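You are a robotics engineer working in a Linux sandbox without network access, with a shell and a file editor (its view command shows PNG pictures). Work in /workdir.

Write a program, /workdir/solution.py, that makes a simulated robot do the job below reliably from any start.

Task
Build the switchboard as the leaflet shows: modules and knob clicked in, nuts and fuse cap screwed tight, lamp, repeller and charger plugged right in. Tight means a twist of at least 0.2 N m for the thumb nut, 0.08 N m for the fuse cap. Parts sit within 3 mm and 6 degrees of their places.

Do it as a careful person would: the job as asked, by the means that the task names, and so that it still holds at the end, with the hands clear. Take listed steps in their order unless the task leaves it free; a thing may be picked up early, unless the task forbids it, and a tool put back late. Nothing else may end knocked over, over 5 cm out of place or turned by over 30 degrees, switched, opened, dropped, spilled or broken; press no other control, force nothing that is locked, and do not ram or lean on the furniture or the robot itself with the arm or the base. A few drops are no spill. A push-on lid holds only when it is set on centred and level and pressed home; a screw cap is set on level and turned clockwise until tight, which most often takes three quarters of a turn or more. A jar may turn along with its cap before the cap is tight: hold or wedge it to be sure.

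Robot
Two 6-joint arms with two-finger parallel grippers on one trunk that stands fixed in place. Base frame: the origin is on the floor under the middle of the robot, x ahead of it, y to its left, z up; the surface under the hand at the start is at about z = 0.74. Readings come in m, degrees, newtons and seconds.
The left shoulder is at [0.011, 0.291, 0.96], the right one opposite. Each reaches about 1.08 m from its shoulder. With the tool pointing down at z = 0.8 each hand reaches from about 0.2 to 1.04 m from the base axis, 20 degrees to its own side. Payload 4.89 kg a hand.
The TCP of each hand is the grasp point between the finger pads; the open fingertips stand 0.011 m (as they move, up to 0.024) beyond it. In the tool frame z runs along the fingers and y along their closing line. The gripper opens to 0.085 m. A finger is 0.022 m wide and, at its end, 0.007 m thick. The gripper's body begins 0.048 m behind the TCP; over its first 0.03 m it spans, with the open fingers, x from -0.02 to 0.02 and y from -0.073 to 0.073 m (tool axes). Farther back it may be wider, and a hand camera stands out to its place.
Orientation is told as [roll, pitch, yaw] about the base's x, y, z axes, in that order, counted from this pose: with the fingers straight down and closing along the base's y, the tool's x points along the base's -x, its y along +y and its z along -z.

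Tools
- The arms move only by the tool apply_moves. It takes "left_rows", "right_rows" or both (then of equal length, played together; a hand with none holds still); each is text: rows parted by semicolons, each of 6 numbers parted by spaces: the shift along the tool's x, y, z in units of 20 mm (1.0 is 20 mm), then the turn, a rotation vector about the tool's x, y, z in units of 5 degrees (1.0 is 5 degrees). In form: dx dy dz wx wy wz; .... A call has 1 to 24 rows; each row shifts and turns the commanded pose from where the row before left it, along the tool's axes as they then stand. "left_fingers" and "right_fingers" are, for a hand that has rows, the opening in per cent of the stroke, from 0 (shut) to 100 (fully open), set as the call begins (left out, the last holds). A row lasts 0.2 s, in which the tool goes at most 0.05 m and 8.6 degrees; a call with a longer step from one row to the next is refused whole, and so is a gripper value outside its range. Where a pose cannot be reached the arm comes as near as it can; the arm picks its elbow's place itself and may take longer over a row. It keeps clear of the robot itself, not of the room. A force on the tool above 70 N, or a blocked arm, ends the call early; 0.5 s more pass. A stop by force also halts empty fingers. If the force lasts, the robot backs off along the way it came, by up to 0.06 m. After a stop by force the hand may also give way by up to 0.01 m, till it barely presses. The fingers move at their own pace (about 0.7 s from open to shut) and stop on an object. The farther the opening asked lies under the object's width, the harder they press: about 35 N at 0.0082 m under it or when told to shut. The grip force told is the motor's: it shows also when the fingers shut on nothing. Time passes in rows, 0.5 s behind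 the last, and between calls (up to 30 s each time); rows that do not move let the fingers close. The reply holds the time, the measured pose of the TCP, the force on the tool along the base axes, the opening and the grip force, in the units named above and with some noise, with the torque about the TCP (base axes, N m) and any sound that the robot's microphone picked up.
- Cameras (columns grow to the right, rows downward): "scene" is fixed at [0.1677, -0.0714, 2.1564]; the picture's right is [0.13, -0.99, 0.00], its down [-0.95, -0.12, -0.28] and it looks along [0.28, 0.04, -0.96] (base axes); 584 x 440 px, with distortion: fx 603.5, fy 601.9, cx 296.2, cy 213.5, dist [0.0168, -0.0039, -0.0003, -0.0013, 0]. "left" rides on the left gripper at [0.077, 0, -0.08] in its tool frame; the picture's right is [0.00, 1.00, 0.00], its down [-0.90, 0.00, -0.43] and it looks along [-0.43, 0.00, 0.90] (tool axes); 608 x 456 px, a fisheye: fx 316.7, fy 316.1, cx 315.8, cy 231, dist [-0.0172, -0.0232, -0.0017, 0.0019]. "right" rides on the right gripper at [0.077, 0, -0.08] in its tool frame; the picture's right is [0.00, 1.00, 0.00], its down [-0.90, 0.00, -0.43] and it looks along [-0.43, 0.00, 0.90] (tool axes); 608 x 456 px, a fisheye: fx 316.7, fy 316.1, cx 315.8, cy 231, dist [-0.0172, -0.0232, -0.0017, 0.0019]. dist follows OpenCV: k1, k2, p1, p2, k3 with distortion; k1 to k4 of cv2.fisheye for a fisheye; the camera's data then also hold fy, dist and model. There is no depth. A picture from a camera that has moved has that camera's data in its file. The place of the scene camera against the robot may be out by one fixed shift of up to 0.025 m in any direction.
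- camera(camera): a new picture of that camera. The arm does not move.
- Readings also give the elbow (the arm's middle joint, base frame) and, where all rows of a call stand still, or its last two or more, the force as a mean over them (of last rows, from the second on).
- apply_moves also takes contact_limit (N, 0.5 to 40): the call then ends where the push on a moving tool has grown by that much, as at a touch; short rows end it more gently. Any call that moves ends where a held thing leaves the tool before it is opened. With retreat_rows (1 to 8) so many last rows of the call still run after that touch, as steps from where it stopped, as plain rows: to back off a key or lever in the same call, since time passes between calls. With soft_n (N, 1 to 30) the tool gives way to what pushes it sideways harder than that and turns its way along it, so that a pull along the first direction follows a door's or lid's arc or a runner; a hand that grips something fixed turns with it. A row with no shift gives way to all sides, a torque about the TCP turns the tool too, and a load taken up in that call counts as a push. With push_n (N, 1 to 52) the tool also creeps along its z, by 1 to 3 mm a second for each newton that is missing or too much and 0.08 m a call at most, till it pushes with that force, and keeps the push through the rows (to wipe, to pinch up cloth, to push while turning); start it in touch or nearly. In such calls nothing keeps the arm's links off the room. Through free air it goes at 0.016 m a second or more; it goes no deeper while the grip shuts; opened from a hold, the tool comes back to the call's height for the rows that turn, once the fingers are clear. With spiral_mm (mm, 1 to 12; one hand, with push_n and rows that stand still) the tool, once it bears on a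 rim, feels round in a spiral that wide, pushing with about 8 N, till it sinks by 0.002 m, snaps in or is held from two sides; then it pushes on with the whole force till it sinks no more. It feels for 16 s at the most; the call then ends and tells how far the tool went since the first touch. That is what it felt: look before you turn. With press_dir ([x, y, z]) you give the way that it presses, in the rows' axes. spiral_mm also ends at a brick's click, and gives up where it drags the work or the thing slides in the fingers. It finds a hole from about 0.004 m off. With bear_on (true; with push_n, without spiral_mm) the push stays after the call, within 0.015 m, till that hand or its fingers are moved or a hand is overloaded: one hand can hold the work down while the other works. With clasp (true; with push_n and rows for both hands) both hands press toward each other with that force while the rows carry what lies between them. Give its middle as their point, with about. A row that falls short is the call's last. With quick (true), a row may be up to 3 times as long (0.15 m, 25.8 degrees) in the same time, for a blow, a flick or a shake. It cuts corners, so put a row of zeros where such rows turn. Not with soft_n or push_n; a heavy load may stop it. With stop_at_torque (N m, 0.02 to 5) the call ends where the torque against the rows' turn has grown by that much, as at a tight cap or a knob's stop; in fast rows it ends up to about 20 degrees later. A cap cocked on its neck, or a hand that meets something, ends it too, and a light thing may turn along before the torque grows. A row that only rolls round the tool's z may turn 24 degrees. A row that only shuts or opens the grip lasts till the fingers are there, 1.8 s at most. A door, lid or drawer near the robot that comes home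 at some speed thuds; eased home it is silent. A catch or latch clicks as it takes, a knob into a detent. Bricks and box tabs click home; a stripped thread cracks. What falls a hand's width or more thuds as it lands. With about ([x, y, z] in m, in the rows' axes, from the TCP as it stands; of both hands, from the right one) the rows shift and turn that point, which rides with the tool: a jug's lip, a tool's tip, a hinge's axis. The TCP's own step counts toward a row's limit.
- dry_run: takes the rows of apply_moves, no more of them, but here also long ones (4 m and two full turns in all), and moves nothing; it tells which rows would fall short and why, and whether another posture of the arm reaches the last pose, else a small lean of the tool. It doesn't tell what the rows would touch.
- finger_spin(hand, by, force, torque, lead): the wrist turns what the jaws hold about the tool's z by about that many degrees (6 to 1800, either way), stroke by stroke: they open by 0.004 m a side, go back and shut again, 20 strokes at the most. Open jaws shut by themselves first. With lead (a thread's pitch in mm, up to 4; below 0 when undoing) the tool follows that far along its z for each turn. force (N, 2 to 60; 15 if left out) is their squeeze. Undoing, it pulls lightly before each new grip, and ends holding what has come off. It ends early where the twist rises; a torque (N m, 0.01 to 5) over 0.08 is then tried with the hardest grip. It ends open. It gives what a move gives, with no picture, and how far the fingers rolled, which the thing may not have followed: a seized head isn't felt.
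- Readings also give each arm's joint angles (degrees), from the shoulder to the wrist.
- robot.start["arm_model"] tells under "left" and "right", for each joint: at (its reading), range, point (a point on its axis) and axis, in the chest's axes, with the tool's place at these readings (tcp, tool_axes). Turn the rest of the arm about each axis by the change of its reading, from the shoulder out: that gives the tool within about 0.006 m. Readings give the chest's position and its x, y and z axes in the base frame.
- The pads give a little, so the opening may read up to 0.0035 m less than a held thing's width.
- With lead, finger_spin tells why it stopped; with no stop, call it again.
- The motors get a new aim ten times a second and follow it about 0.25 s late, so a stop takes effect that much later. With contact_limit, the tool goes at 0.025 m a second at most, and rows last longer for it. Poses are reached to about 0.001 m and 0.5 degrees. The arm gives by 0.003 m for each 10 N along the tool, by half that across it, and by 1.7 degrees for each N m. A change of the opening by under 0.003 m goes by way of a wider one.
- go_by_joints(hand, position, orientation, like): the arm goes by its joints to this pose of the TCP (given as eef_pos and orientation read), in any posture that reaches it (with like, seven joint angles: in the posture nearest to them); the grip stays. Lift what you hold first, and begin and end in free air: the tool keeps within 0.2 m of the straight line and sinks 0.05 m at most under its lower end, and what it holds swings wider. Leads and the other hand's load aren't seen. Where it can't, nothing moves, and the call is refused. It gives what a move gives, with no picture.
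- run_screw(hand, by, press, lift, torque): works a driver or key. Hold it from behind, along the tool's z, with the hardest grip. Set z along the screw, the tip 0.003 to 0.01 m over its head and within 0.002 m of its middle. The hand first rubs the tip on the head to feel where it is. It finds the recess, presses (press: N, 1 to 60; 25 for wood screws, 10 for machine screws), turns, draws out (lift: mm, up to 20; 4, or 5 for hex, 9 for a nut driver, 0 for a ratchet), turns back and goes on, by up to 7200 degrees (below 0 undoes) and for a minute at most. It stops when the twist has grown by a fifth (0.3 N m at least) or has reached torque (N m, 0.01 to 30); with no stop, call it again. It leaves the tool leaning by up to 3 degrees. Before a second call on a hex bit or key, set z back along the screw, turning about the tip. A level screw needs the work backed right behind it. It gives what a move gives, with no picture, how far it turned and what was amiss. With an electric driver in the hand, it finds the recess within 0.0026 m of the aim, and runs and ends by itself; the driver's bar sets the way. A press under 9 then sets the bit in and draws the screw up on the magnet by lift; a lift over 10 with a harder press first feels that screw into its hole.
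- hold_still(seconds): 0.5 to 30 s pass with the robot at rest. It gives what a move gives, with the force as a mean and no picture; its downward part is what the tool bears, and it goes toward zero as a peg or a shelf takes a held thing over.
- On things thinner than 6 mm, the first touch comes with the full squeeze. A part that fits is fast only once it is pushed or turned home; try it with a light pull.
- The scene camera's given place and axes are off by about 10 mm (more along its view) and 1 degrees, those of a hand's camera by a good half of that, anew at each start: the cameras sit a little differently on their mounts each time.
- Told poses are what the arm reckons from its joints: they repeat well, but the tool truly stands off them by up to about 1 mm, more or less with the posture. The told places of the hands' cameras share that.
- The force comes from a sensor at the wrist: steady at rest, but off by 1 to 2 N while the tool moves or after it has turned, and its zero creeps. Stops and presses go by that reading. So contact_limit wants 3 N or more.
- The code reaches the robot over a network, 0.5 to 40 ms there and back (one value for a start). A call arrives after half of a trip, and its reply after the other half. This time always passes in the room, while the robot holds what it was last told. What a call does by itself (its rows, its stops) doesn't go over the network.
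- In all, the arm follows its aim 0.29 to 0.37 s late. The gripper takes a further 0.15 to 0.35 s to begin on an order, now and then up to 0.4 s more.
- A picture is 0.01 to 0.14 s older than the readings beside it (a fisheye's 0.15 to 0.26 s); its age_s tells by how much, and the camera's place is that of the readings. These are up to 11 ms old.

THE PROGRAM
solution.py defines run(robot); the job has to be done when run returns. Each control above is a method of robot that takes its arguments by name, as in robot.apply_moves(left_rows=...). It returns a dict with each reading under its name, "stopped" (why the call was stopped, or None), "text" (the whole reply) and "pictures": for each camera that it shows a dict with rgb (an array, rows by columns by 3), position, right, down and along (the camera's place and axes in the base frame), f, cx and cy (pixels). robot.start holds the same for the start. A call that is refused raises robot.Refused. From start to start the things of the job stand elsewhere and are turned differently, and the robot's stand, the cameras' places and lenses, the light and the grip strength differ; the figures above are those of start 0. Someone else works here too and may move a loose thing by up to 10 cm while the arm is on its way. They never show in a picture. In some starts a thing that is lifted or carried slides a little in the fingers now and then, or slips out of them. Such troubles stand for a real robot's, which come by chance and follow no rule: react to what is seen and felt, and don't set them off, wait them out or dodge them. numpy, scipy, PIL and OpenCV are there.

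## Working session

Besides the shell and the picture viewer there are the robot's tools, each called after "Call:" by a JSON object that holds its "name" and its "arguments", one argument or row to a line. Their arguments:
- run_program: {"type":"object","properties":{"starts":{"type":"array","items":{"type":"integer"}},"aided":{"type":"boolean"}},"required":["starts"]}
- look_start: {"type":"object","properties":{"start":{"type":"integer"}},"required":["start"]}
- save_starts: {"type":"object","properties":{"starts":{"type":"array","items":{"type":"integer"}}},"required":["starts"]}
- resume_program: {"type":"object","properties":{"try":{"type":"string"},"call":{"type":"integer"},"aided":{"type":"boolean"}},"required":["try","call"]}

Start 0 reads:
clock: 0.0
left_eef_pos: [0.6448, 0.0554, 1.0096]
left_orientation: [0.0, -0.1, -0.1]
left_force: [0.0, 0.0, 0.0]
left_torque: [0.0, 0.0, 0.0]
left_grip_width: 0.0853
left_finger_force: 0.3
left_joint angles: [20.7, 27.1, 0.0, 75.7, 102.9, 90.0, 20.6]
left_elbow: [0.2381, 0.345, 1.3379]
right_eef_pos: [0.4693, -0.386, 1.0813]
right_orientation: [-0.2, 0.0, 0.1]
right_force: [0.0, 0.0, 0.0]
right_torque: [0.0, 0.0, 0.0]
right_grip_width: 0.0853
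right_finger_force: 0.0
right_joint angles: [-14.2, -13.7, 0.0, 111.0, 97.4, 90.2, -14.3]
right_elbow: [-0.036, -0.3878, 1.373]
chest position: [0.0001, -0.0002, 0.9598]
chest axes: [[1.0, 0.0004, 0.0], [-0.0004, 1.0, 0.0], [0.0, 0.0, 1.0]]
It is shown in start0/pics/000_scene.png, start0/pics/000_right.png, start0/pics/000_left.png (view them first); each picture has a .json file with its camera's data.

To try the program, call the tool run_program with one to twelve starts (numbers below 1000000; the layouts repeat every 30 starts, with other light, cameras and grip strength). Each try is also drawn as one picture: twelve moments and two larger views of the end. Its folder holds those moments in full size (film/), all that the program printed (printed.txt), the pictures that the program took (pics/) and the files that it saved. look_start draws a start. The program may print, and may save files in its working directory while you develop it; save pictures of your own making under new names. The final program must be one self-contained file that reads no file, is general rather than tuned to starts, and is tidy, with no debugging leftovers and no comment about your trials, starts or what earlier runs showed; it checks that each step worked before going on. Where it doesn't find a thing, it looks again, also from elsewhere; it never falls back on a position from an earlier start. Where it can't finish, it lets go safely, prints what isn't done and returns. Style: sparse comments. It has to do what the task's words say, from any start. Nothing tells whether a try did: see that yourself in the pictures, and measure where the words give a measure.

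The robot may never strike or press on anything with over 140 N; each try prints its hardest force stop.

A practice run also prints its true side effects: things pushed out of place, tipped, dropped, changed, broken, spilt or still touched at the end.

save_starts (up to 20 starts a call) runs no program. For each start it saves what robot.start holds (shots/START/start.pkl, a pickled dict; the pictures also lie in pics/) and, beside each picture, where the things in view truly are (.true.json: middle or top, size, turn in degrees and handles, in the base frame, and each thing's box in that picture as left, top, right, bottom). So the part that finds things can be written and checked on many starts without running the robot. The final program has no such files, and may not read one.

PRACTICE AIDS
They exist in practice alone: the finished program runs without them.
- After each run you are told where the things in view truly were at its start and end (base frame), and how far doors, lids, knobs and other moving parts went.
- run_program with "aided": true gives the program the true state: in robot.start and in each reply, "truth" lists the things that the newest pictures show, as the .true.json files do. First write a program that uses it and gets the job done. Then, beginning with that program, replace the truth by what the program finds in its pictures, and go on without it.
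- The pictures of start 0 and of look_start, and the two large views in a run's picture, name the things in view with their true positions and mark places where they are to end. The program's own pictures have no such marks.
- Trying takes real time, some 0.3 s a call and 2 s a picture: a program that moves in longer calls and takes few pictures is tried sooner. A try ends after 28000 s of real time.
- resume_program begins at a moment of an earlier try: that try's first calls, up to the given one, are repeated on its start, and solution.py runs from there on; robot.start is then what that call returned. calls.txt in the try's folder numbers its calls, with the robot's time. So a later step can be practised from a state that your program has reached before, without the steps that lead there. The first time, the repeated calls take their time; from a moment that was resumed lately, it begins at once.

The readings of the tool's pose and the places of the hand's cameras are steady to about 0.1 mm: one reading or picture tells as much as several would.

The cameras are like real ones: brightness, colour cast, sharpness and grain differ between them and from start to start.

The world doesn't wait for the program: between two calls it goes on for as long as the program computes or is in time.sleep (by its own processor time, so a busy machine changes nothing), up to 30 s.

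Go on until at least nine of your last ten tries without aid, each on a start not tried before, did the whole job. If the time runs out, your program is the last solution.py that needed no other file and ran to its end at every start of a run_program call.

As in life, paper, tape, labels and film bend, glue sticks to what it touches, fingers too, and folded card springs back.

```bash
cd /workdir; ls -laR . | head -50; cat start0/pics/*.json; nproc; python3 --version
```

```text
.:
total 16
drwxr-xr-x  4 agent agent 4096 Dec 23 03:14 .
drwxr-xr-x 22 root  root  4096 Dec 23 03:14 ..
drwxr-xr-x  2 agent agent 4096 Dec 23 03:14 pics
drwxr-xr-x  3 agent agent 4096 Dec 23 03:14 start0

./pics:
total 8
drwxr-xr-x 2 agent agent 4096 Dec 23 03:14 .
drwxr-xr-x 4 agent agent 4096 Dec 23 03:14 ..

./start0:
total 12
drwxr-xr-x 3 agent agent 4096 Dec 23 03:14 .
drwxr-xr-x 4 agent agent 4096 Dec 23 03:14 ..
drwxr-xr-x 2 agent agent 4096 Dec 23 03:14 pics

./start0/pics:
total 1172
drwxr-xr-x 2 agent agent   4096 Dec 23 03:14 .
drwxr-xr-x 3 agent agent   4096 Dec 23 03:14 ..
-rw-r--r-- 1 agent agent    274 Jan  1  1970 000_left.json
-rw-r--r-- 1 agent agent 427826 Jan  1  1970 000_left.png
-rw-r--r-- 1 agent agent    276 Jan  1  1970 000_right.json
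-rw-r--r-- 1 agent agent 410460 Jan  1  1970 000_right.png
-rw-r--r-- 1 agent agent    279 Jan  1  1970 000_scene.json
-rw-r--r-- 1 agent agent 332035 Jan  1  1970 000_scene.png
{"position": [0.5691, 0.0564, 1.0902], "right": [0.002, 1.0, -0.0022], "down": [0.9022, -0.0009, 0.4312], "along": [0.4312, -0.0028, -0.9022], "f": 316.7, "cx": 315.8, "cy": 231.0, "fy": 316.1, "dist": [-0.0172, -0.0232, -0.0017, 0.0019], "model": "fisheye", "age_s": 0.209}{"position": [0.3925, -0.3856, 1.1609], "right": [-0.0014, 1.0, -0.0047], "down": [0.9026, 0.0032, 0.4306], "along": [0.4306, -0.0036, -0.9026], "f": 316.7, "cx": 315.8, "cy": 231.0, "fy": 316.1, "dist": [-0.0172, -0.0232, -0.0017, 0.0019], "model": "fisheye", "age_s": 0.231}{"position": [0.1677, -0.0714, 2.1564], "right": [0.1269, -0.9919, 0.0], "down": [-0.9515, -0.1217, -0.2825], "along": [0.2802, 0.0358, -0.9593], "f": 603.5, "cx": 296.2, "cy": 213.5, "fy": 601.9, "dist": [0.0168, -0.0039, -0.0003, -0.0013, 0], "model": "radial", "age_s": 0.033}2
Python 3.13.15
```

View /workdir/start0/pics/000_scene.png

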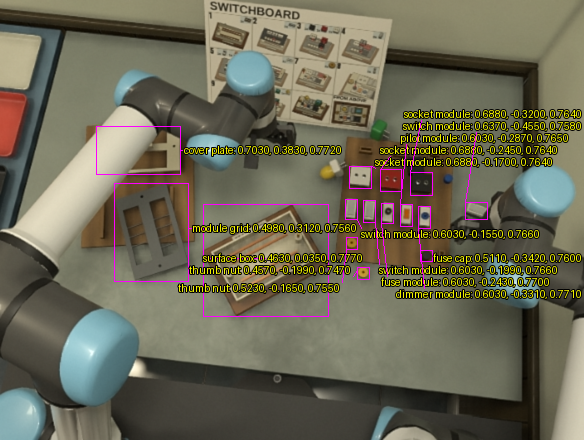

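View /workdir/start0/pics/000_right.png

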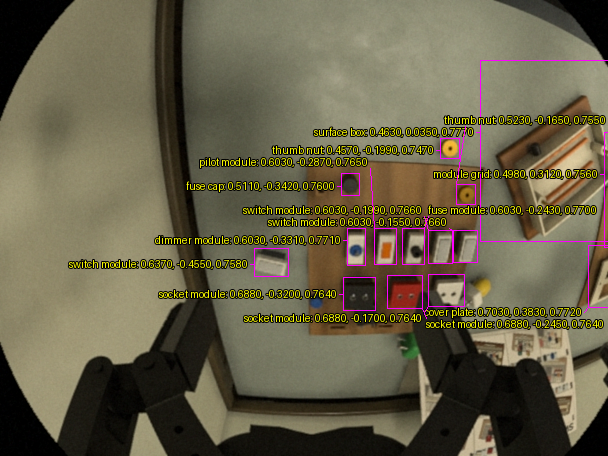

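View /workdir/start0/pics/000_left.png

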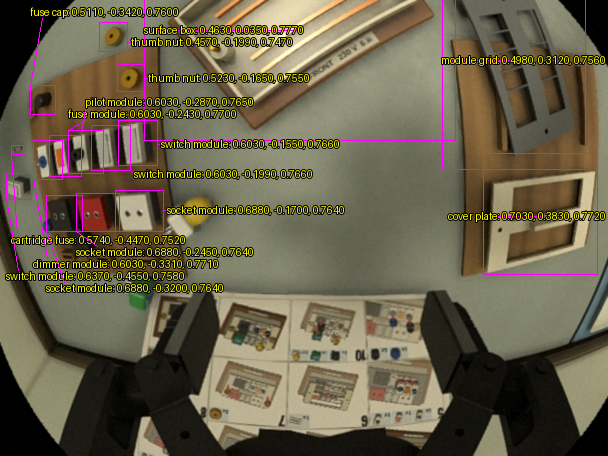

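Call:
{"name": "save_starts", "arguments": {
  "starts": [0,1,2,3,4,5,6,7,8,9,10,11,12,13,14,15,16,17,18,19]
}}

```text
shots/0: start.pkl, pics/000_scene.true.json, pics/000_right.true.json, pics/000_left.true.json
shots/1: start.pkl, pics/000_scene.true.json, pics/000_right.true.json, pics/000_left.true.json
shots/2: start.pkl, pics/000_scene.true.json, pics/000_right.true.json, pics/000_left.true.json
shots/3: start.pkl, pics/000_scene.true.json, pics/000_right.true.json, pics/000_left.true.json
shots/4: start.pkl, pics/000_scene.true.json, pics/000_right.true.json, pics/000_left.true.json
shots/5: start.pkl, pics/000_scene.true.json, pics/000_right.true.json, pics/000_left.true.json
shots/6: start.pkl, pics/000_scene.true.json, pics/000_right.true.json, pics/000_left.true.json
shots/7: start.pkl, pics/000_scene.true.json, pics/000_right.true.json, pics/000_left.true.json
shots/8: start.pkl, pics/000_scene.true.json, pics/000_right.true.json, pics/000_left.true.json
shots/9: start.pkl, pics/000_scene.true.json, pics/000_right.true.json, pics/000_left.true.json
shots/10: start.pkl, pics/000_scene.true.json, pics/000_right.true.json, pics/000_left.true.json
shots/11: start.pkl, pics/000_scene.true.json, pics/000_right.true.json, pics/000_left.true.json
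shots/12: start.pkl, pics/000_scene.true.json, pics/000_right.true.json, pics/000_left.true.json
shots/13: start.pkl, pics/000_scene.true.json, pics/000_right.true.json, pics/000_left.true.json
shots/14: start.pkl, pics/000_scene.true.json, pics/000_right.true.json, pics/000_left.true.json
shots/15: start.pkl, pics/000_scene.true.json, pics/000_right.true.json, pics/000_left.true.json
shots/16: start.pkl, pics/000_scene.true.json, pics/000_right.true.json, pics/000_left.true.json
shots/17: start.pkl, pics/000_scene.true.json, pics/000_right.true.json, pics/000_left.true.json
shots/18: start.pkl, pics/000_scene.true.json, pics/000_right.true.json, pics/000_left.true.json
shots/19: start.pkl, pics/000_scene.true.json, pics/000_right.true.json, pics/000_left.true.json
```

Call:
{"name": "save_starts", "arguments": {
  "starts": [20,21,22,23,24,25,26,27,28,29]
}}

```text
shots/20: start.pkl, pics/000_scene.true.json, pics/000_right.true.json, pics/000_left.true.json
shots/21: start.pkl, pics/000_scene.true.json, pics/000_right.true.json, pics/000_left.true.json
shots/22: start.pkl, pics/000_scene.true.json, pics/000_right.true.json, pics/000_left.true.json
shots/23: start.pkl, pics/000_scene.true.json, pics/000_right.true.json, pics/000_left.true.json
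shots/24: start.pkl, pics/000_scene.true.json, pics/000_right.true.json, pics/000_left.true.json
shots/25: start.pkl, pics/000_scene.true.json, pics/000_right.true.json, pics/000_left.true.json
shots/26: start.pkl, pics/000_scene.true.json, pics/000_right.true.json, pics/000_left.true.json
shots/27: start.pkl, pics/000_scene.true.json, pics/000_right.true.json, pics/000_left.true.json
shots/28: start.pkl, pics/000_scene.true.json, pics/000_right.true.json, pics/000_left.true.json
shots/29: start.pkl, pics/000_scene.true.json, pics/000_right.true.json, pics/000_left.true.json
```

```bash
cd /workdir; ls shots/0/pics; cat shots/0/pics/000_scene.true.json; echo; cat shots/0/pics/000_left.true.json; echo; python3 -c "
import pickle
d=pickle.load(open('shots/0/start.pkl','rb'))
for k,v in d.items():
    if k=='pictures':
        for c,p in v.items(): print(c,{a:(b if a!='rgb' else b.shape) for a,b in p.items()})
    else: print(k,':',v)
"; pip list 2>/dev/null; free -g
```

```text
000_left.json
000_left.png
000_left.true.json
000_right.json
000_right.png
000_right.true.json
000_scene.json
000_scene.png
000_scene.true.json
{"time_s": 0.0, "things": [{"name": "surface box", "centre": [0.463, 0.035, 0.777], "size": [0.244, 0.176, 0.075], "yaw": 125.0, "tilt": 0, "foot_top_z": [0.74, 0.815], "box": [203, 204, 328, 316]}, {"name": "module grid", "centre": [0.498, 0.312, 0.756], "size": [0.208, 0.13, 0.014], "yaw": 24.0, "tilt": 4, "foot_top_z": [0.744, 0.767], "box": [114, 183, 188, 281]}, {"name": "cover plate", "centre": [0.703, 0.383, 0.772], "size": [0.208, 0.13, 0.022], "yaw": -80.0, "tilt": 0, "foot_top_z": [0.761, 0.783], "box": [96, 126, 180, 174]}, {"name": "cartridge fuse", "centre": [0.574, -0.447, 0.752], "size": [0.006, 0.006, 0.025], "yaw": -96.0, "tilt": 0, "foot_top_z":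 [0.74, 0.765]}, {"name": "socket module", "centre": [0.688, -0.17, 0.764], "size": [0.047, 0.046, 0.033], "yaw": -90.0, "tilt": 0, "foot_top_z": [0.748, 0.781], "box": [349, 166, 371, 188]}, {"name": "switch module", "centre": [0.603, -0.155, 0.766], "size": [0.023, 0.046, 0.037], "yaw": -90.0, "tilt": 0, "foot_top_z": [0.748, 0.785], "box": [345, 199, 357, 219]}, {"name": "switch module", "centre": [0.603, -0.199, 0.766], "size": [0.023, 0.046, 0.037], "yaw": -90.0, "tilt": 0, "foot_top_z": [0.748, 0.785], "box": [363, 200, 375, 222]}, {"name": "socket module", "centre": [0.688, -0.245, 0.764], "size": [0.047, 0.046, 0.033], "yaw": -90.0, "tilt": 0, "foot_top_z": [0.748, 0.781], "box": [380, 169, 401, 191]}, {"name": "fuse module", "centre": [0.603, -0.243, 0.77], "size": [0.023, 0.046, 0.045], "yaw": -90.0, "tilt": 0, "foot_top_z": [0.748, 0.793], "box": [381, 203, 393, 223]}, {"name": "pilot module", "centre": [0.603, -0.287, 0.765], "size": [0.023, 0.046, 0.035], "yaw": -90.0, "tilt": 0, "foot_top_z": [0.748, 0.783], "box": [400, 204, 412, 226]}, {"name": "dimmer module", "centre": [0.603, -0.331, 0.771], "size": [0.023, 0.046, 0.047], "yaw": -90.0, "tilt": 0, "foot_top_z": [0.748, 0.795], "box": [418, 206, 430, 228]}, {"name": "switch module", "centre": [0.637, -0.455, 0.758], "size": [0.023, 0.046, 0.037], "yaw": -14.0, "tilt": 0, "foot_top_z": [0.74, 0.777], "box": [465, 202, 487, 219]}, {"name": "socket module", "centre": [0.688, -0.32, 0.764], "size": [0.047, 0.046, 0.033], "yaw": -90.0, "tilt": 0, "foot_top_z": [0.748, 0.781], "box": [410, 172, 432, 195]}, {"name": "thumb nut", "centre": [0.523, -0.165, 0.755], "size": [0.026, 0.026, 0.014], "yaw": -90.0, "tilt": 0, "foot_top_z": [0.748, 0.762], "box": [346, 237, 357, 249]}, {"name": "thumb nut", "centre": [0.457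, -0.199, 0.747], "size": [0.026, 0.026, 0.014], "yaw": -157.0, "tilt": 0, "foot_top_z": [0.74, 0.754], "box": [357, 267, 369, 279]}, {"name": "fuse cap", "centre": [0.511, -0.342, 0.76], "size": [0.023, 0.023, 0.025], "yaw": 31.0, "tilt": 0, "foot_top_z": [0.748, 0.773], "box": [420, 250, 432, 261]}]}
{"time_s": 0.0, "things": [{"name": "surface box", "centre": [0.463, 0.035, 0.777], "size": [0.244, 0.176, 0.075], "yaw": 125.0, "tilt": 0, "foot_top_z": [0.74, 0.815], "box": [144, -80, 455, 140]}, {"name": "module grid", "centre": [0.498, 0.312, 0.756], "size": [0.208, 0.13, 0.014], "yaw": 24.0, "tilt": 4, "foot_top_z": [0.744, 0.767], "box": [442, -43, 585, 169]}, {"name": "cover plate", "centre": [0.703, 0.383, 0.772], "size": [0.208, 0.13, 0.022], "yaw": -80.0, "tilt": 0, "foot_top_z": [0.761, 0.783], "box": [483, 153, 597, 274]}, {"name": "cartridge fuse", "centre": [0.574, -0.447, 0.752], "size": [0.006, 0.006, 0.025], "yaw": -96.0, "tilt": 0, "foot_top_z": [0.74, 0.765], "box": [11, 145, 23, 154]}, {"name": "socket module", "centre": [0.688, -0.17, 0.764], "size": [0.047, 0.046, 0.033], "yaw": -90.0, "tilt": 0, "foot_top_z": [0.748, 0.781], "box": [115, 190, 163, 231]}, {"name": "switch module", "centre": [0.603, -0.155, 0.766], "size": [0.023, 0.046, 0.037], "yaw": -90.0, "tilt": 0, "foot_top_z": [0.748, 0.785], "box": [118, 120, 157, 165]}, {"name": "switch module", "centre": [0.603, -0.199, 0.766], "size": [0.023, 0.046, 0.037], "yaw": -90.0, "tilt": 0, "foot_top_z": [0.748, 0.785], "box": [91, 125, 130, 170]}, {"name": "socket module", "centre": [0.688, -0.245, 0.764], "size": [0.047, 0.046, 0.033], "yaw": -90.0, "tilt": 0, "foot_top_z": [0.748, 0.781], "box": [76, 193, 119, 231]}, {"name": "fuse module", "centre": [0.603, -0.243, 0.77], "size": [0.023, 0.046,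 0.045], "yaw": -90.0, "tilt": 0, "foot_top_z": [0.748, 0.793], "box": [68, 130, 103, 173]}, {"name": "pilot module", "centre": [0.603, -0.287, 0.765], "size": [0.023, 0.046, 0.035], "yaw": -90.0, "tilt": 0, "foot_top_z": [0.748, 0.783], "box": [49, 135, 81, 176]}, {"name": "dimmer module", "centre": [0.603, -0.331, 0.771], "size": [0.023, 0.046, 0.047], "yaw": -90.0, "tilt": 0, "foot_top_z": [0.748, 0.795], "box": [33, 140, 62, 179]}, {"name": "switch module", "centre": [0.637, -0.455, 0.758], "size": [0.023, 0.046, 0.037], "yaw": -14.0, "tilt": 0, "foot_top_z": [0.74, 0.777], "box": [6, 173, 31, 199]}, {"name": "socket module", "centre": [0.688, -0.32, 0.764], "size": [0.047, 0.046, 0.033], "yaw": -90.0, "tilt": 0, "foot_top_z": [0.748, 0.781], "box": [46, 195, 82, 231]}, {"name": "thumb nut", "centre": [0.523, -0.165, 0.755], "size": [0.026, 0.026, 0.014], "yaw": -90.0, "tilt": 0, "foot_top_z": [0.748, 0.762], "box": [117, 64, 144, 91]}, {"name": "thumb nut", "centre": [0.457, -0.199, 0.747], "size": [0.026, 0.026, 0.014], "yaw": -157.0, "tilt": 0, "foot_top_z": [0.74, 0.754], "box": [99, 22, 127, 51]}, {"name": "fuse cap", "centre": [0.511, -0.342, 0.76], "size": [0.023, 0.023, 0.025], "yaw": 31.0, "tilt": 0, "foot_top_z": [0.748, 0.773], "box": [30, 85, 55, 114]}]}
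stopped : None
text : clock: 0.0
left_eef_pos: [0.6448, 0.0554, 1.0096]
left_orientation: [0.0, -0.1, -0.1]
left_force: [0.0, 0.0, 0.0]
left_torque: [0.0, 0.0, 0.0]
left_grip_width: 0.0853
left_finger_force: 0.3
left_joint angles: [20.7, 27.1, 0.0, 75.7, 102.9, 90.0, 20.6]
left_elbow: [0.2381, 0.345, 1.3379]
right_eef_pos: [0.4693, -0.386, 1.0813]
right_orientation: [-0.2, 0.0, 0.1]
right_force: [0.0, 0.0, 0.0]
right_torque: [0.0, 0.0, 0.0]
right_grip_width: 0.0853
right_finger_force: 0.0
right_joint angles: [-14.2, -13.7, 0.0, 111.0, 97.4, 90.2, -14.3]
right_elbow: [-0.036, -0.3878, 1.373]
chest position: [0.0001, -0.0002, 0.9598]
chest axes: [[1.0, 0.0004, 0.0], [-0.0004, 1.0, 0.0], [0.0, 0.0, 1.0]]
clock : 0.0
left_eef_pos : [0.6448, 0.0554, 1.0096]
left_orientation : [0.0, -0.1, -0.1]
left_force : [0.0, 0.0, 0.0]
left_torque : [0.0, 0.0, 0.0]
left_grip_width : 0.0853
left_finger_force : 0.3
left_joint angles : [20.7, 27.1, 0.0, 75.7, 102.9, 90.0, 20.6]
left_elbow : [0.2381, 0.345, 1.3379]
right_eef_pos : [0.4693, -0.386, 1.0813]
right_orientation : [-0.2, 0.0, 0.1]
right_force : [0.0, 0.0, 0.0]
right_torque : [0.0, 0.0, 0.0]
right_grip_width : 0.0853
right_finger_force : 0.0
right_joint angles : [-14.2, -13.7, 0.0, 111.0, 97.4, 90.2, -14.3]
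right_elbow : [-0.036, -0.3878, 1.373]
chest position : [0.0001, -0.0002, 0.9598]
chest axes : [[1.0, 0.0004, 0.0], [-0.0004, 1.0, 0.0], [0.0, 0.0, 1.0]]
scene {'position': array([ 0.1677, -0.0714,  2.1564]), 'right': array([ 0.1269, -0.9919,  0.    ]), 'down': array([-0.9515, -0.1217, -0.2825]), 'along': array([ 0.2802,  0.0358, -0.9593]), 'f': 603.5, 'cx': 296.2, 'cy': 213.5, 'fy': 601.9, 'dist': array([ 0.0168, -0.0039, -0.0003, -0.0013,  0.    ]), 'model': 'radial', 'age_s': 0.033, 'rgb': (440, 584, 3)}
right {'position': array([ 0.3925, -0.3856,  1.1609]), 'right': array([-0.0014,  1.    , -0.0047]), 'down': array([0.9026, 0.0032, 0.4306]), 'along': array([ 0.4306, -0.0036, -0.9026]), 'f': 316.7, 'cx': 315.8, 'cy': 231.0, 'fy': 316.1, 'dist': array([-0.0172, -0.0232, -0.0017,  0.0019]), 'model': 'fisheye', 'age_s': 0.231, 'rgb': (456, 608, 3)}
left {'position': array([0.5691, 0.0564, 1.0902]), 'right': array([ 0.002 ,  1.    , -0.0022]), 'down': array([ 9.022e-01, -9.000e-04,  4.312e-01]), 'along': array([ 0.4312, -0.0028, -0.9022]), 'f': 316.7, 'cx': 315.8, 'cy': 231.0, 'fy': 316.1, 'dist': array([-0.0172, -0.0232, -0.0017,  0.0019]), 'model': 'fisheye', 'age_s': 0.209, 'rgb': (456, 608, 3)}
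arm_model : {'left': {'at': [20.74, 27.1, 0.0, 75.69, 102.88, 90.0, 20.6], 'range': [[-170.0, 170.0], [-95.0, 112.0], [0.0, 0.0], [2.0, 164.0], [-66.0, 273.0], [-170.0, 170.0], [-175.0, 175.0]], 'point': [[0.06, 0.42, 0.0], [0.0111, 0.2909, 0.0], [0.0111, 0.2909, 0.0], [0.2386, 0.3449, 0.3783], [0.5961, 0.2095, 0.2915], [0.5511, 0.0907, 0.2915], [0.6448, 0.0553, 0.1917]], 'axis': [[0.0, 0.0, -1.0], [0.3541, 0.9352, 0.0], [0.0, 0.0, 0.0], [0.3541, 0.9352, 0.0], [-0.3541, -0.9352, 0.0], [0.9352, -0.3541, 0.0014], [-0.0013, 0.0005, 1.0]], 'slides': [False, False, False, False, False, False, False], 'tcp': [0.645, 0.0552, 0.0496], 'tool_axes': [[-1.0, 0.0024, -0.0013], [0.0024, 1.0, -0.0005], [0.0013, -0.0005, -1.0]]}, 'right': {'at': [-14.21, -13.71, 0.0, 110.98, 97.35, 90.15, -14.26], 'range': [[-170.0, 170.0], [-95.0, 112.0], [0.0, 0.0], [2.0, 164.0], [-66.0, 273.0], [-170.0, 170.0], [-175.0, 175.0]], 'point': [[0.06, -0.42, 0.0], [0.0939, -0.2862, 0.0], [0.0939, -0.2862, 0.0], [-0.036, -0.3885, 0.4129], [0.341, -0.4839, 0.3633], [0.3722, -0.3608, 0.3633], [0.4692, -0.3857, 0.2635]], 'axis': [[0.0, 0.0, 1.0], [0.2455, 0.9694, 0.0], [0.0, 0.0, 0.0], [0.2455, 0.9694, 0.0], [-0.2455, -0.9694, 0.0], [-0.9694, 0.2455, -0.0015], [0.0008, -0.0029, -1.0]], 'slides': [False, False, False, False, False, False, False], 'tcp': [0.4693, -0.3861, 0.1214], 'tool_axes': [[-1.0, -0.0009, -0.0008], [-0.0009, 1.0, -0.0029], [0.0008, -0.0029, -1.0]]}}
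               total        used        free      shared  buff/cache   available
Mem:               3           0           3           0           0           3
Swap:              0           0           0
```

```bash
cd /workdir; mkdir -p dev view; cat > dev/mont.py <<'E'
import sys,cv2,numpy as np
def mont(ims,cols,out,scale=1.0,labels=None):
    ims=[cv2.imread(i) if isinstance(i,str) else i for i in ims]
    ims=[cv2.resize(i,None,fx=scale,fy=scale,interpolation=cv2.INTER_CUBIC) if scale!=1 else i.copy() for i in ims]
    h=max(i.shape[0] for i in ims);w=max(i.shape[1] for i in ims)
    rows=(len(ims)+cols-1)//cols
    M=np.zeros((rows*h,cols*w,3),np.uint8)
    for k,i in enumerate(ims):
        if i.ndim==2: i=cv2.cvtColor(i,cv2.COLOR_GRAY2BGR)
        if labels: cv2.putText(i,str(labels[k]),(4,16),0,0.55,(0,255,255),1)
        M[k//cols*h:k//cols*h+i.shape[0],k%cols*w:k%cols*w+i.shape[1]]=i
    cv2.imwrite(out,M)
if __name__=='__main__':
    mont(sys.argv[4:],int(sys.argv[1]),sys.argv[3],float(sys.argv[2]),[f.split('/')[-1][:-4] for f in sys.argv[4:]])
E
python3 -c "
import sys;sys.path.insert(0,'dev')
from mont import *
mont([f'shots/{i}/pics/000_scene.png' for i in range(9)],3,'view/a.png',1,list(range(9)))
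"
python3 -c "
import cv2,scipy,numpy;print(cv2.__version__,scipy.__version__,numpy.__version__)
import pkgutil;print([m.name for m in pkgutil.iter_modules() if 'site-packages' in str(m.module_finder)])"; which gcc g++ cc
```

```text
4.12.0 1.16.1 2.3.5
['OpenGL', 'PIL', 'absl', 'etils', 'fsspec', 'glfw', 'importlib_resources', 'mujoco', 'numpy', 'scipy', 'typing_extensions', 'zipp']which: no gcc in (/usr/local/sbin:/usr/local/bin:/usr/sbin:/usr/bin:/sbin:/bin)
which: no g++ in (/usr/local/sbin:/usr/local/bin:/usr/sbin:/usr/bin:/sbin:/bin)
which: no cc in (/usr/local/sbin:/usr/local/bin:/usr/sbin:/usr/bin:/sbin:/bin)
```

View /workdir/view/a.png

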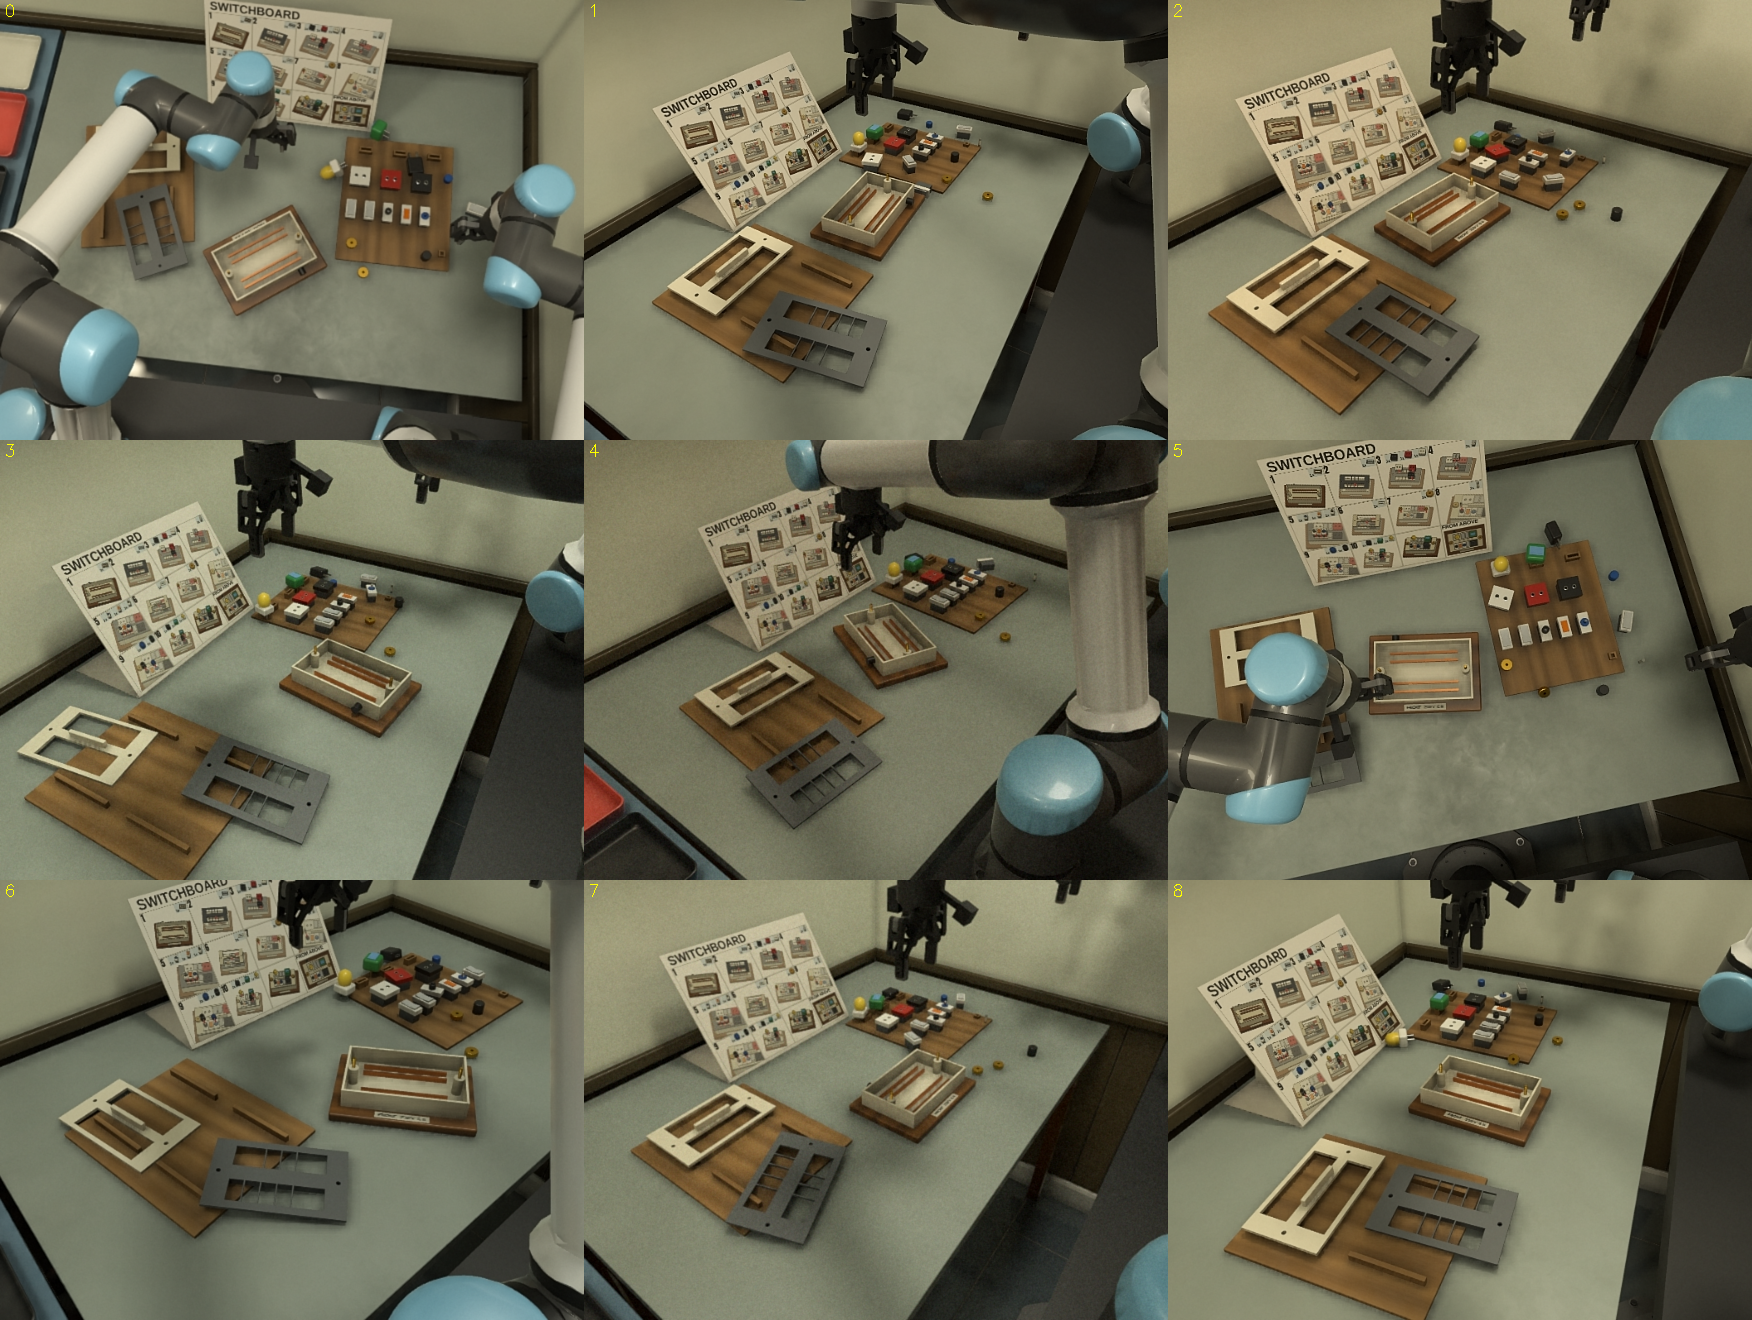

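```bash
cd /workdir; python3 -c "
import sys;sys.path.insert(0,'dev')
from mont import *
mont([f'shots/{i}/pics/000_scene.png' for i in range(9,18)],3,'view/a.png',1,list(range(9,18)))
mont([f'shots/{i}/pics/000_scene.png' for i in range(18,30)],3,'view/b.png',1,list(range(18,30)))
"
python3 - <<'E'
import json
for s in range(0,30):
    T={}
    for c in ['scene','left','right']:
        for t in json.load(open(f'shots/{s}/pics/000_{c}.true.json'))['things']:
            T[(t['name'],tuple(t['centre']))]=t
    if s<3:
        print('---',s)
        for k,t in T.items(): print(t['name'],t['centre'],t['size'],t['yaw'],t['tilt'],t['foot_top_z'], {a:b for a,b in t.items() if a not in ('name','centre','size','yaw','tilt','foot_top_z','box')})
    else:
        print(s,len(T),[(t['name'],t['tilt']) for t in T.values() if t['tilt']>0],[(t['centre'],t['yaw']) for t in T.values() if t['name']=='surface box'])
E
```

```text
--- 0
surface box [0.463, 0.035, 0.777] [0.244, 0.176, 0.075] 125.0 0 [0.74, 0.815] {}
module grid [0.498, 0.312, 0.756] [0.208, 0.13, 0.014] 24.0 4 [0.744, 0.767] {}
cover plate [0.703, 0.383, 0.772] [0.208, 0.13, 0.022] -80.0 0 [0.761, 0.783] {}
cartridge fuse [0.574, -0.447, 0.752] [0.006, 0.006, 0.025] -96.0 0 [0.74, 0.765] {}
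socket module [0.688, -0.17, 0.764] [0.047, 0.046, 0.033] -90.0 0 [0.748, 0.781] {}
switch module [0.603, -0.155, 0.766] [0.023, 0.046, 0.037] -90.0 0 [0.748, 0.785] {}
switch module [0.603, -0.199, 0.766] [0.023, 0.046, 0.037] -90.0 0 [0.748, 0.785] {}
socket module [0.688, -0.245, 0.764] [0.047, 0.046, 0.033] -90.0 0 [0.748, 0.781] {}
fuse module [0.603, -0.243, 0.77] [0.023, 0.046, 0.045] -90.0 0 [0.748, 0.793] {}
pilot module [0.603, -0.287, 0.765] [0.023, 0.046, 0.035] -90.0 0 [0.748, 0.783] {}
dimmer module [0.603, -0.331, 0.771] [0.023, 0.046, 0.047] -90.0 0 [0.748, 0.795] {}
switch module [0.637, -0.455, 0.758] [0.023, 0.046, 0.037] -14.0 0 [0.74, 0.777] {}
socket module [0.688, -0.32, 0.764] [0.047, 0.046, 0.033] -90.0 0 [0.748, 0.781] {}
thumb nut [0.523, -0.165, 0.755] [0.026, 0.026, 0.014] -90.0 0 [0.748, 0.762] {}
thumb nut [0.457, -0.199, 0.747] [0.026, 0.026, 0.014] -157.0 0 [0.74, 0.754] {}
fuse cap [0.511, -0.342, 0.76] [0.023, 0.023, 0.025] 31.0 0 [0.748, 0.773] {}
--- 1
surface box [0.589, -0.057, 0.777] [0.244, 0.176, 0.075] 94.0 0 [0.74, 0.815] {}
module grid [0.484, 0.279, 0.755] [0.208, 0.13, 0.014] 14.0 4 [0.741, 0.769] {}
cover plate [0.725, 0.235, 0.772] [0.208, 0.13, 0.022] -90.0 0 [0.761, 0.783] {}
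cartridge fuse [0.49, -0.497, 0.76] [0.006, 0.006, 0.025] -89.0 0 [0.748, 0.773] {}
socket module [0.695, -0.237, 0.764] [0.047, 0.046, 0.033] 107.0 0 [0.748, 0.781] {}
switch module [0.531, -0.209, 0.751] [0.023, 0.046, 0.037] -88.0 87 [0.739, 0.764] {}
switch module [0.605, -0.277, 0.766] [0.023, 0.046, 0.037] -130.0 0 [0.748, 0.785] {}
socket module [0.688, -0.345, 0.764] [0.047, 0.046, 0.033] -90.0 0 [0.748, 0.781] {}
fuse module [0.603, -0.343, 0.77] [0.023, 0.046, 0.045] -90.0 0 [0.748, 0.793] {}
pilot module [0.603, -0.387, 0.765] [0.023, 0.046, 0.035] -90.0 0 [0.748, 0.783] {}
dimmer module [0.603, -0.431, 0.771] [0.023, 0.046, 0.047] -90.0 0 [0.748, 0.795] {}
switch module [0.556, -0.537, 0.758] [0.023, 0.046, 0.037] -76.0 0 [0.74, 0.777] {}
socket module [0.688, -0.42, 0.764] [0.047, 0.046, 0.033] -90.0 0 [0.748, 0.781] {}
thumb nut [0.494, -0.276, 0.755] [0.026, 0.026, 0.014] 85.0 0 [0.748, 0.762] {}
thumb nut [0.381, -0.268, 0.747] [0.026, 0.026, 0.014] 25.0 0 [0.74, 0.754] {}
fuse cap [0.519, -0.384, 0.76] [0.023, 0.023, 0.025] 89.0 0 [0.748, 0.773] {}
--- 2
surface box [0.644, 0.04, 0.777] [0.244, 0.176, 0.075] -95.0 0 [0.74, 0.815] {}
module grid [0.496, 0.333, 0.755] [0.208, 0.13, 0.014] -178.0 0 [0.748, 0.762] {}
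cover plate [0.721, 0.348, 0.772] [0.208, 0.13, 0.022] -89.0 0 [0.761, 0.783] {}
cartridge fuse [0.474, -0.409, 0.752] [0.006, 0.006, 0.025] -96.0 0 [0.74, 0.765] {}
socket module [0.688, -0.17, 0.764] [0.047, 0.046, 0.033] -90.0 0 [0.748, 0.781] {}
switch module [0.603, -0.155, 0.766] [0.023, 0.046, 0.037] -90.0 0 [0.748, 0.785] {}
switch module [0.516, -0.207, 0.766] [0.023, 0.046, 0.037] 138.0 0 [0.748, 0.785] {}
socket module [0.697, -0.247, 0.764] [0.047, 0.046, 0.033] -109.0 0 [0.748, 0.781] {}
fuse module [0.603, -0.243, 0.77] [0.023, 0.046, 0.045] -90.0 0 [0.748, 0.793] {}
pilot module [0.603, -0.287, 0.765] [0.023, 0.046, 0.035] -90.0 0 [0.748, 0.783] {}
dimmer module [0.543, -0.334, 0.771] [0.023, 0.046, 0.047] -180.0 0 [0.748, 0.795] {}
switch module [0.653, -0.428, 0.758] [0.023, 0.046, 0.037] -26.0 0 [0.74, 0.777] {}
socket module [0.688, -0.32, 0.764] [0.047, 0.046, 0.033] -90.0 0 [0.748, 0.781] {}
thumb nut [0.449, -0.127, 0.747] [0.026, 0.026, 0.014] -26.0 0 [0.74, 0.754] {}
thumb nut [0.435, -0.182, 0.747] [0.026, 0.026, 0.014] 112.0 0 [0.74, 0.754] {}
fuse cap [0.354, -0.192, 0.752] [0.023, 0.023, 0.025] -115.0 0 [0.74, 0.765] {}
3 16 [('module grid', 7)] [([0.458, -0.094, 0.777], -8.0)]
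4 16 [('module grid', 12), ('switch module', 87)] [([0.604, 0.047, 0.777], -25.0)]
5 16 [('module grid', 9), ('thumb nut', 47)] [([0.619, -0.017, 0.777], -100.0)]
6 16 [('module grid', 5)] [([0.452, -0.012, 0.777], -141.0)]
7 16 [('module grid', 6)] [([0.565, 0.035, 0.777], -90.0)]
8 16 [('module grid', 4), ('thumb nut', 53)] [([0.533, -0.056, 0.777], 178.0)]
9 16 [('thumb nut', 50)] [([0.439, 0.024, 0.777], -23.0)]
10 16 [('module grid', 6)] [([0.562, 0.025, 0.777], 8.0)]
11 16 [('module grid', 5)] [([0.752, 0.0, 0.777], 12.0)]
12 16 [] [([0.681, -0.079, 0.777], -83.0)]
13 16 [('module grid', 5), ('switch module', 26)] [([0.46, 0.077, 0.777], -1.0)]
14 16 [('thumb nut', 39)] [([0.54, 0.024, 0.777], -1.0)]
15 16 [('module grid', 11), ('switch module', 15)] [([0.615, 0.058, 0.777], -4.0)]
16 16 [('module grid', 9), ('cover plate', 4), ('fuse cap', 89)] [([0.665, -0.047, 0.777], -84.0)]
17 16 [] [([0.527, 0.034, 0.777], 13.0)]
18 16 [('module grid', 9)] [([0.466, 0.041, 0.777], -146.0)]
19 16 [('module grid', 6)] [([0.607, 0.035, 0.777], -150.0)]
20 16 [('module grid', 4), ('socket module', 16)] [([0.612, 0.025, 0.777], -5.0)]
21 16 [('module grid', 2)] [([0.579, -0.014, 0.777], -24.0)]
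22 16 [('module grid', 5)] [([0.587, 0.034, 0.777], 18.0)]
23 16 [('module grid', 3), ('socket module', 14)] [([0.593, 0.029, 0.777], 177.0)]
24 16 [('module grid', 10), ('socket module', 20), ('thumb nut', 15)] [([0.643, 0.049, 0.777], -94.0)]
25 16 [('module grid', 4)] [([0.635, 0.039, 0.777], 148.0)]
26 16 [('module grid', 3)] [([0.574, -0.078, 0.777], 12.0)]
27 16 [('cover plate', 3), ('switch module', 17)] [([0.408, 0.01, 0.777], 89.0)]
28 16 [('module grid', 10), ('switch module', 79), ('thumb nut', 51)] [([0.547, 0.043, 0.777], 14.0)]
29 16 [('module grid', 4), ('switch module', 87)] [([0.659, -0.017, 0.777], 0.0)]
```

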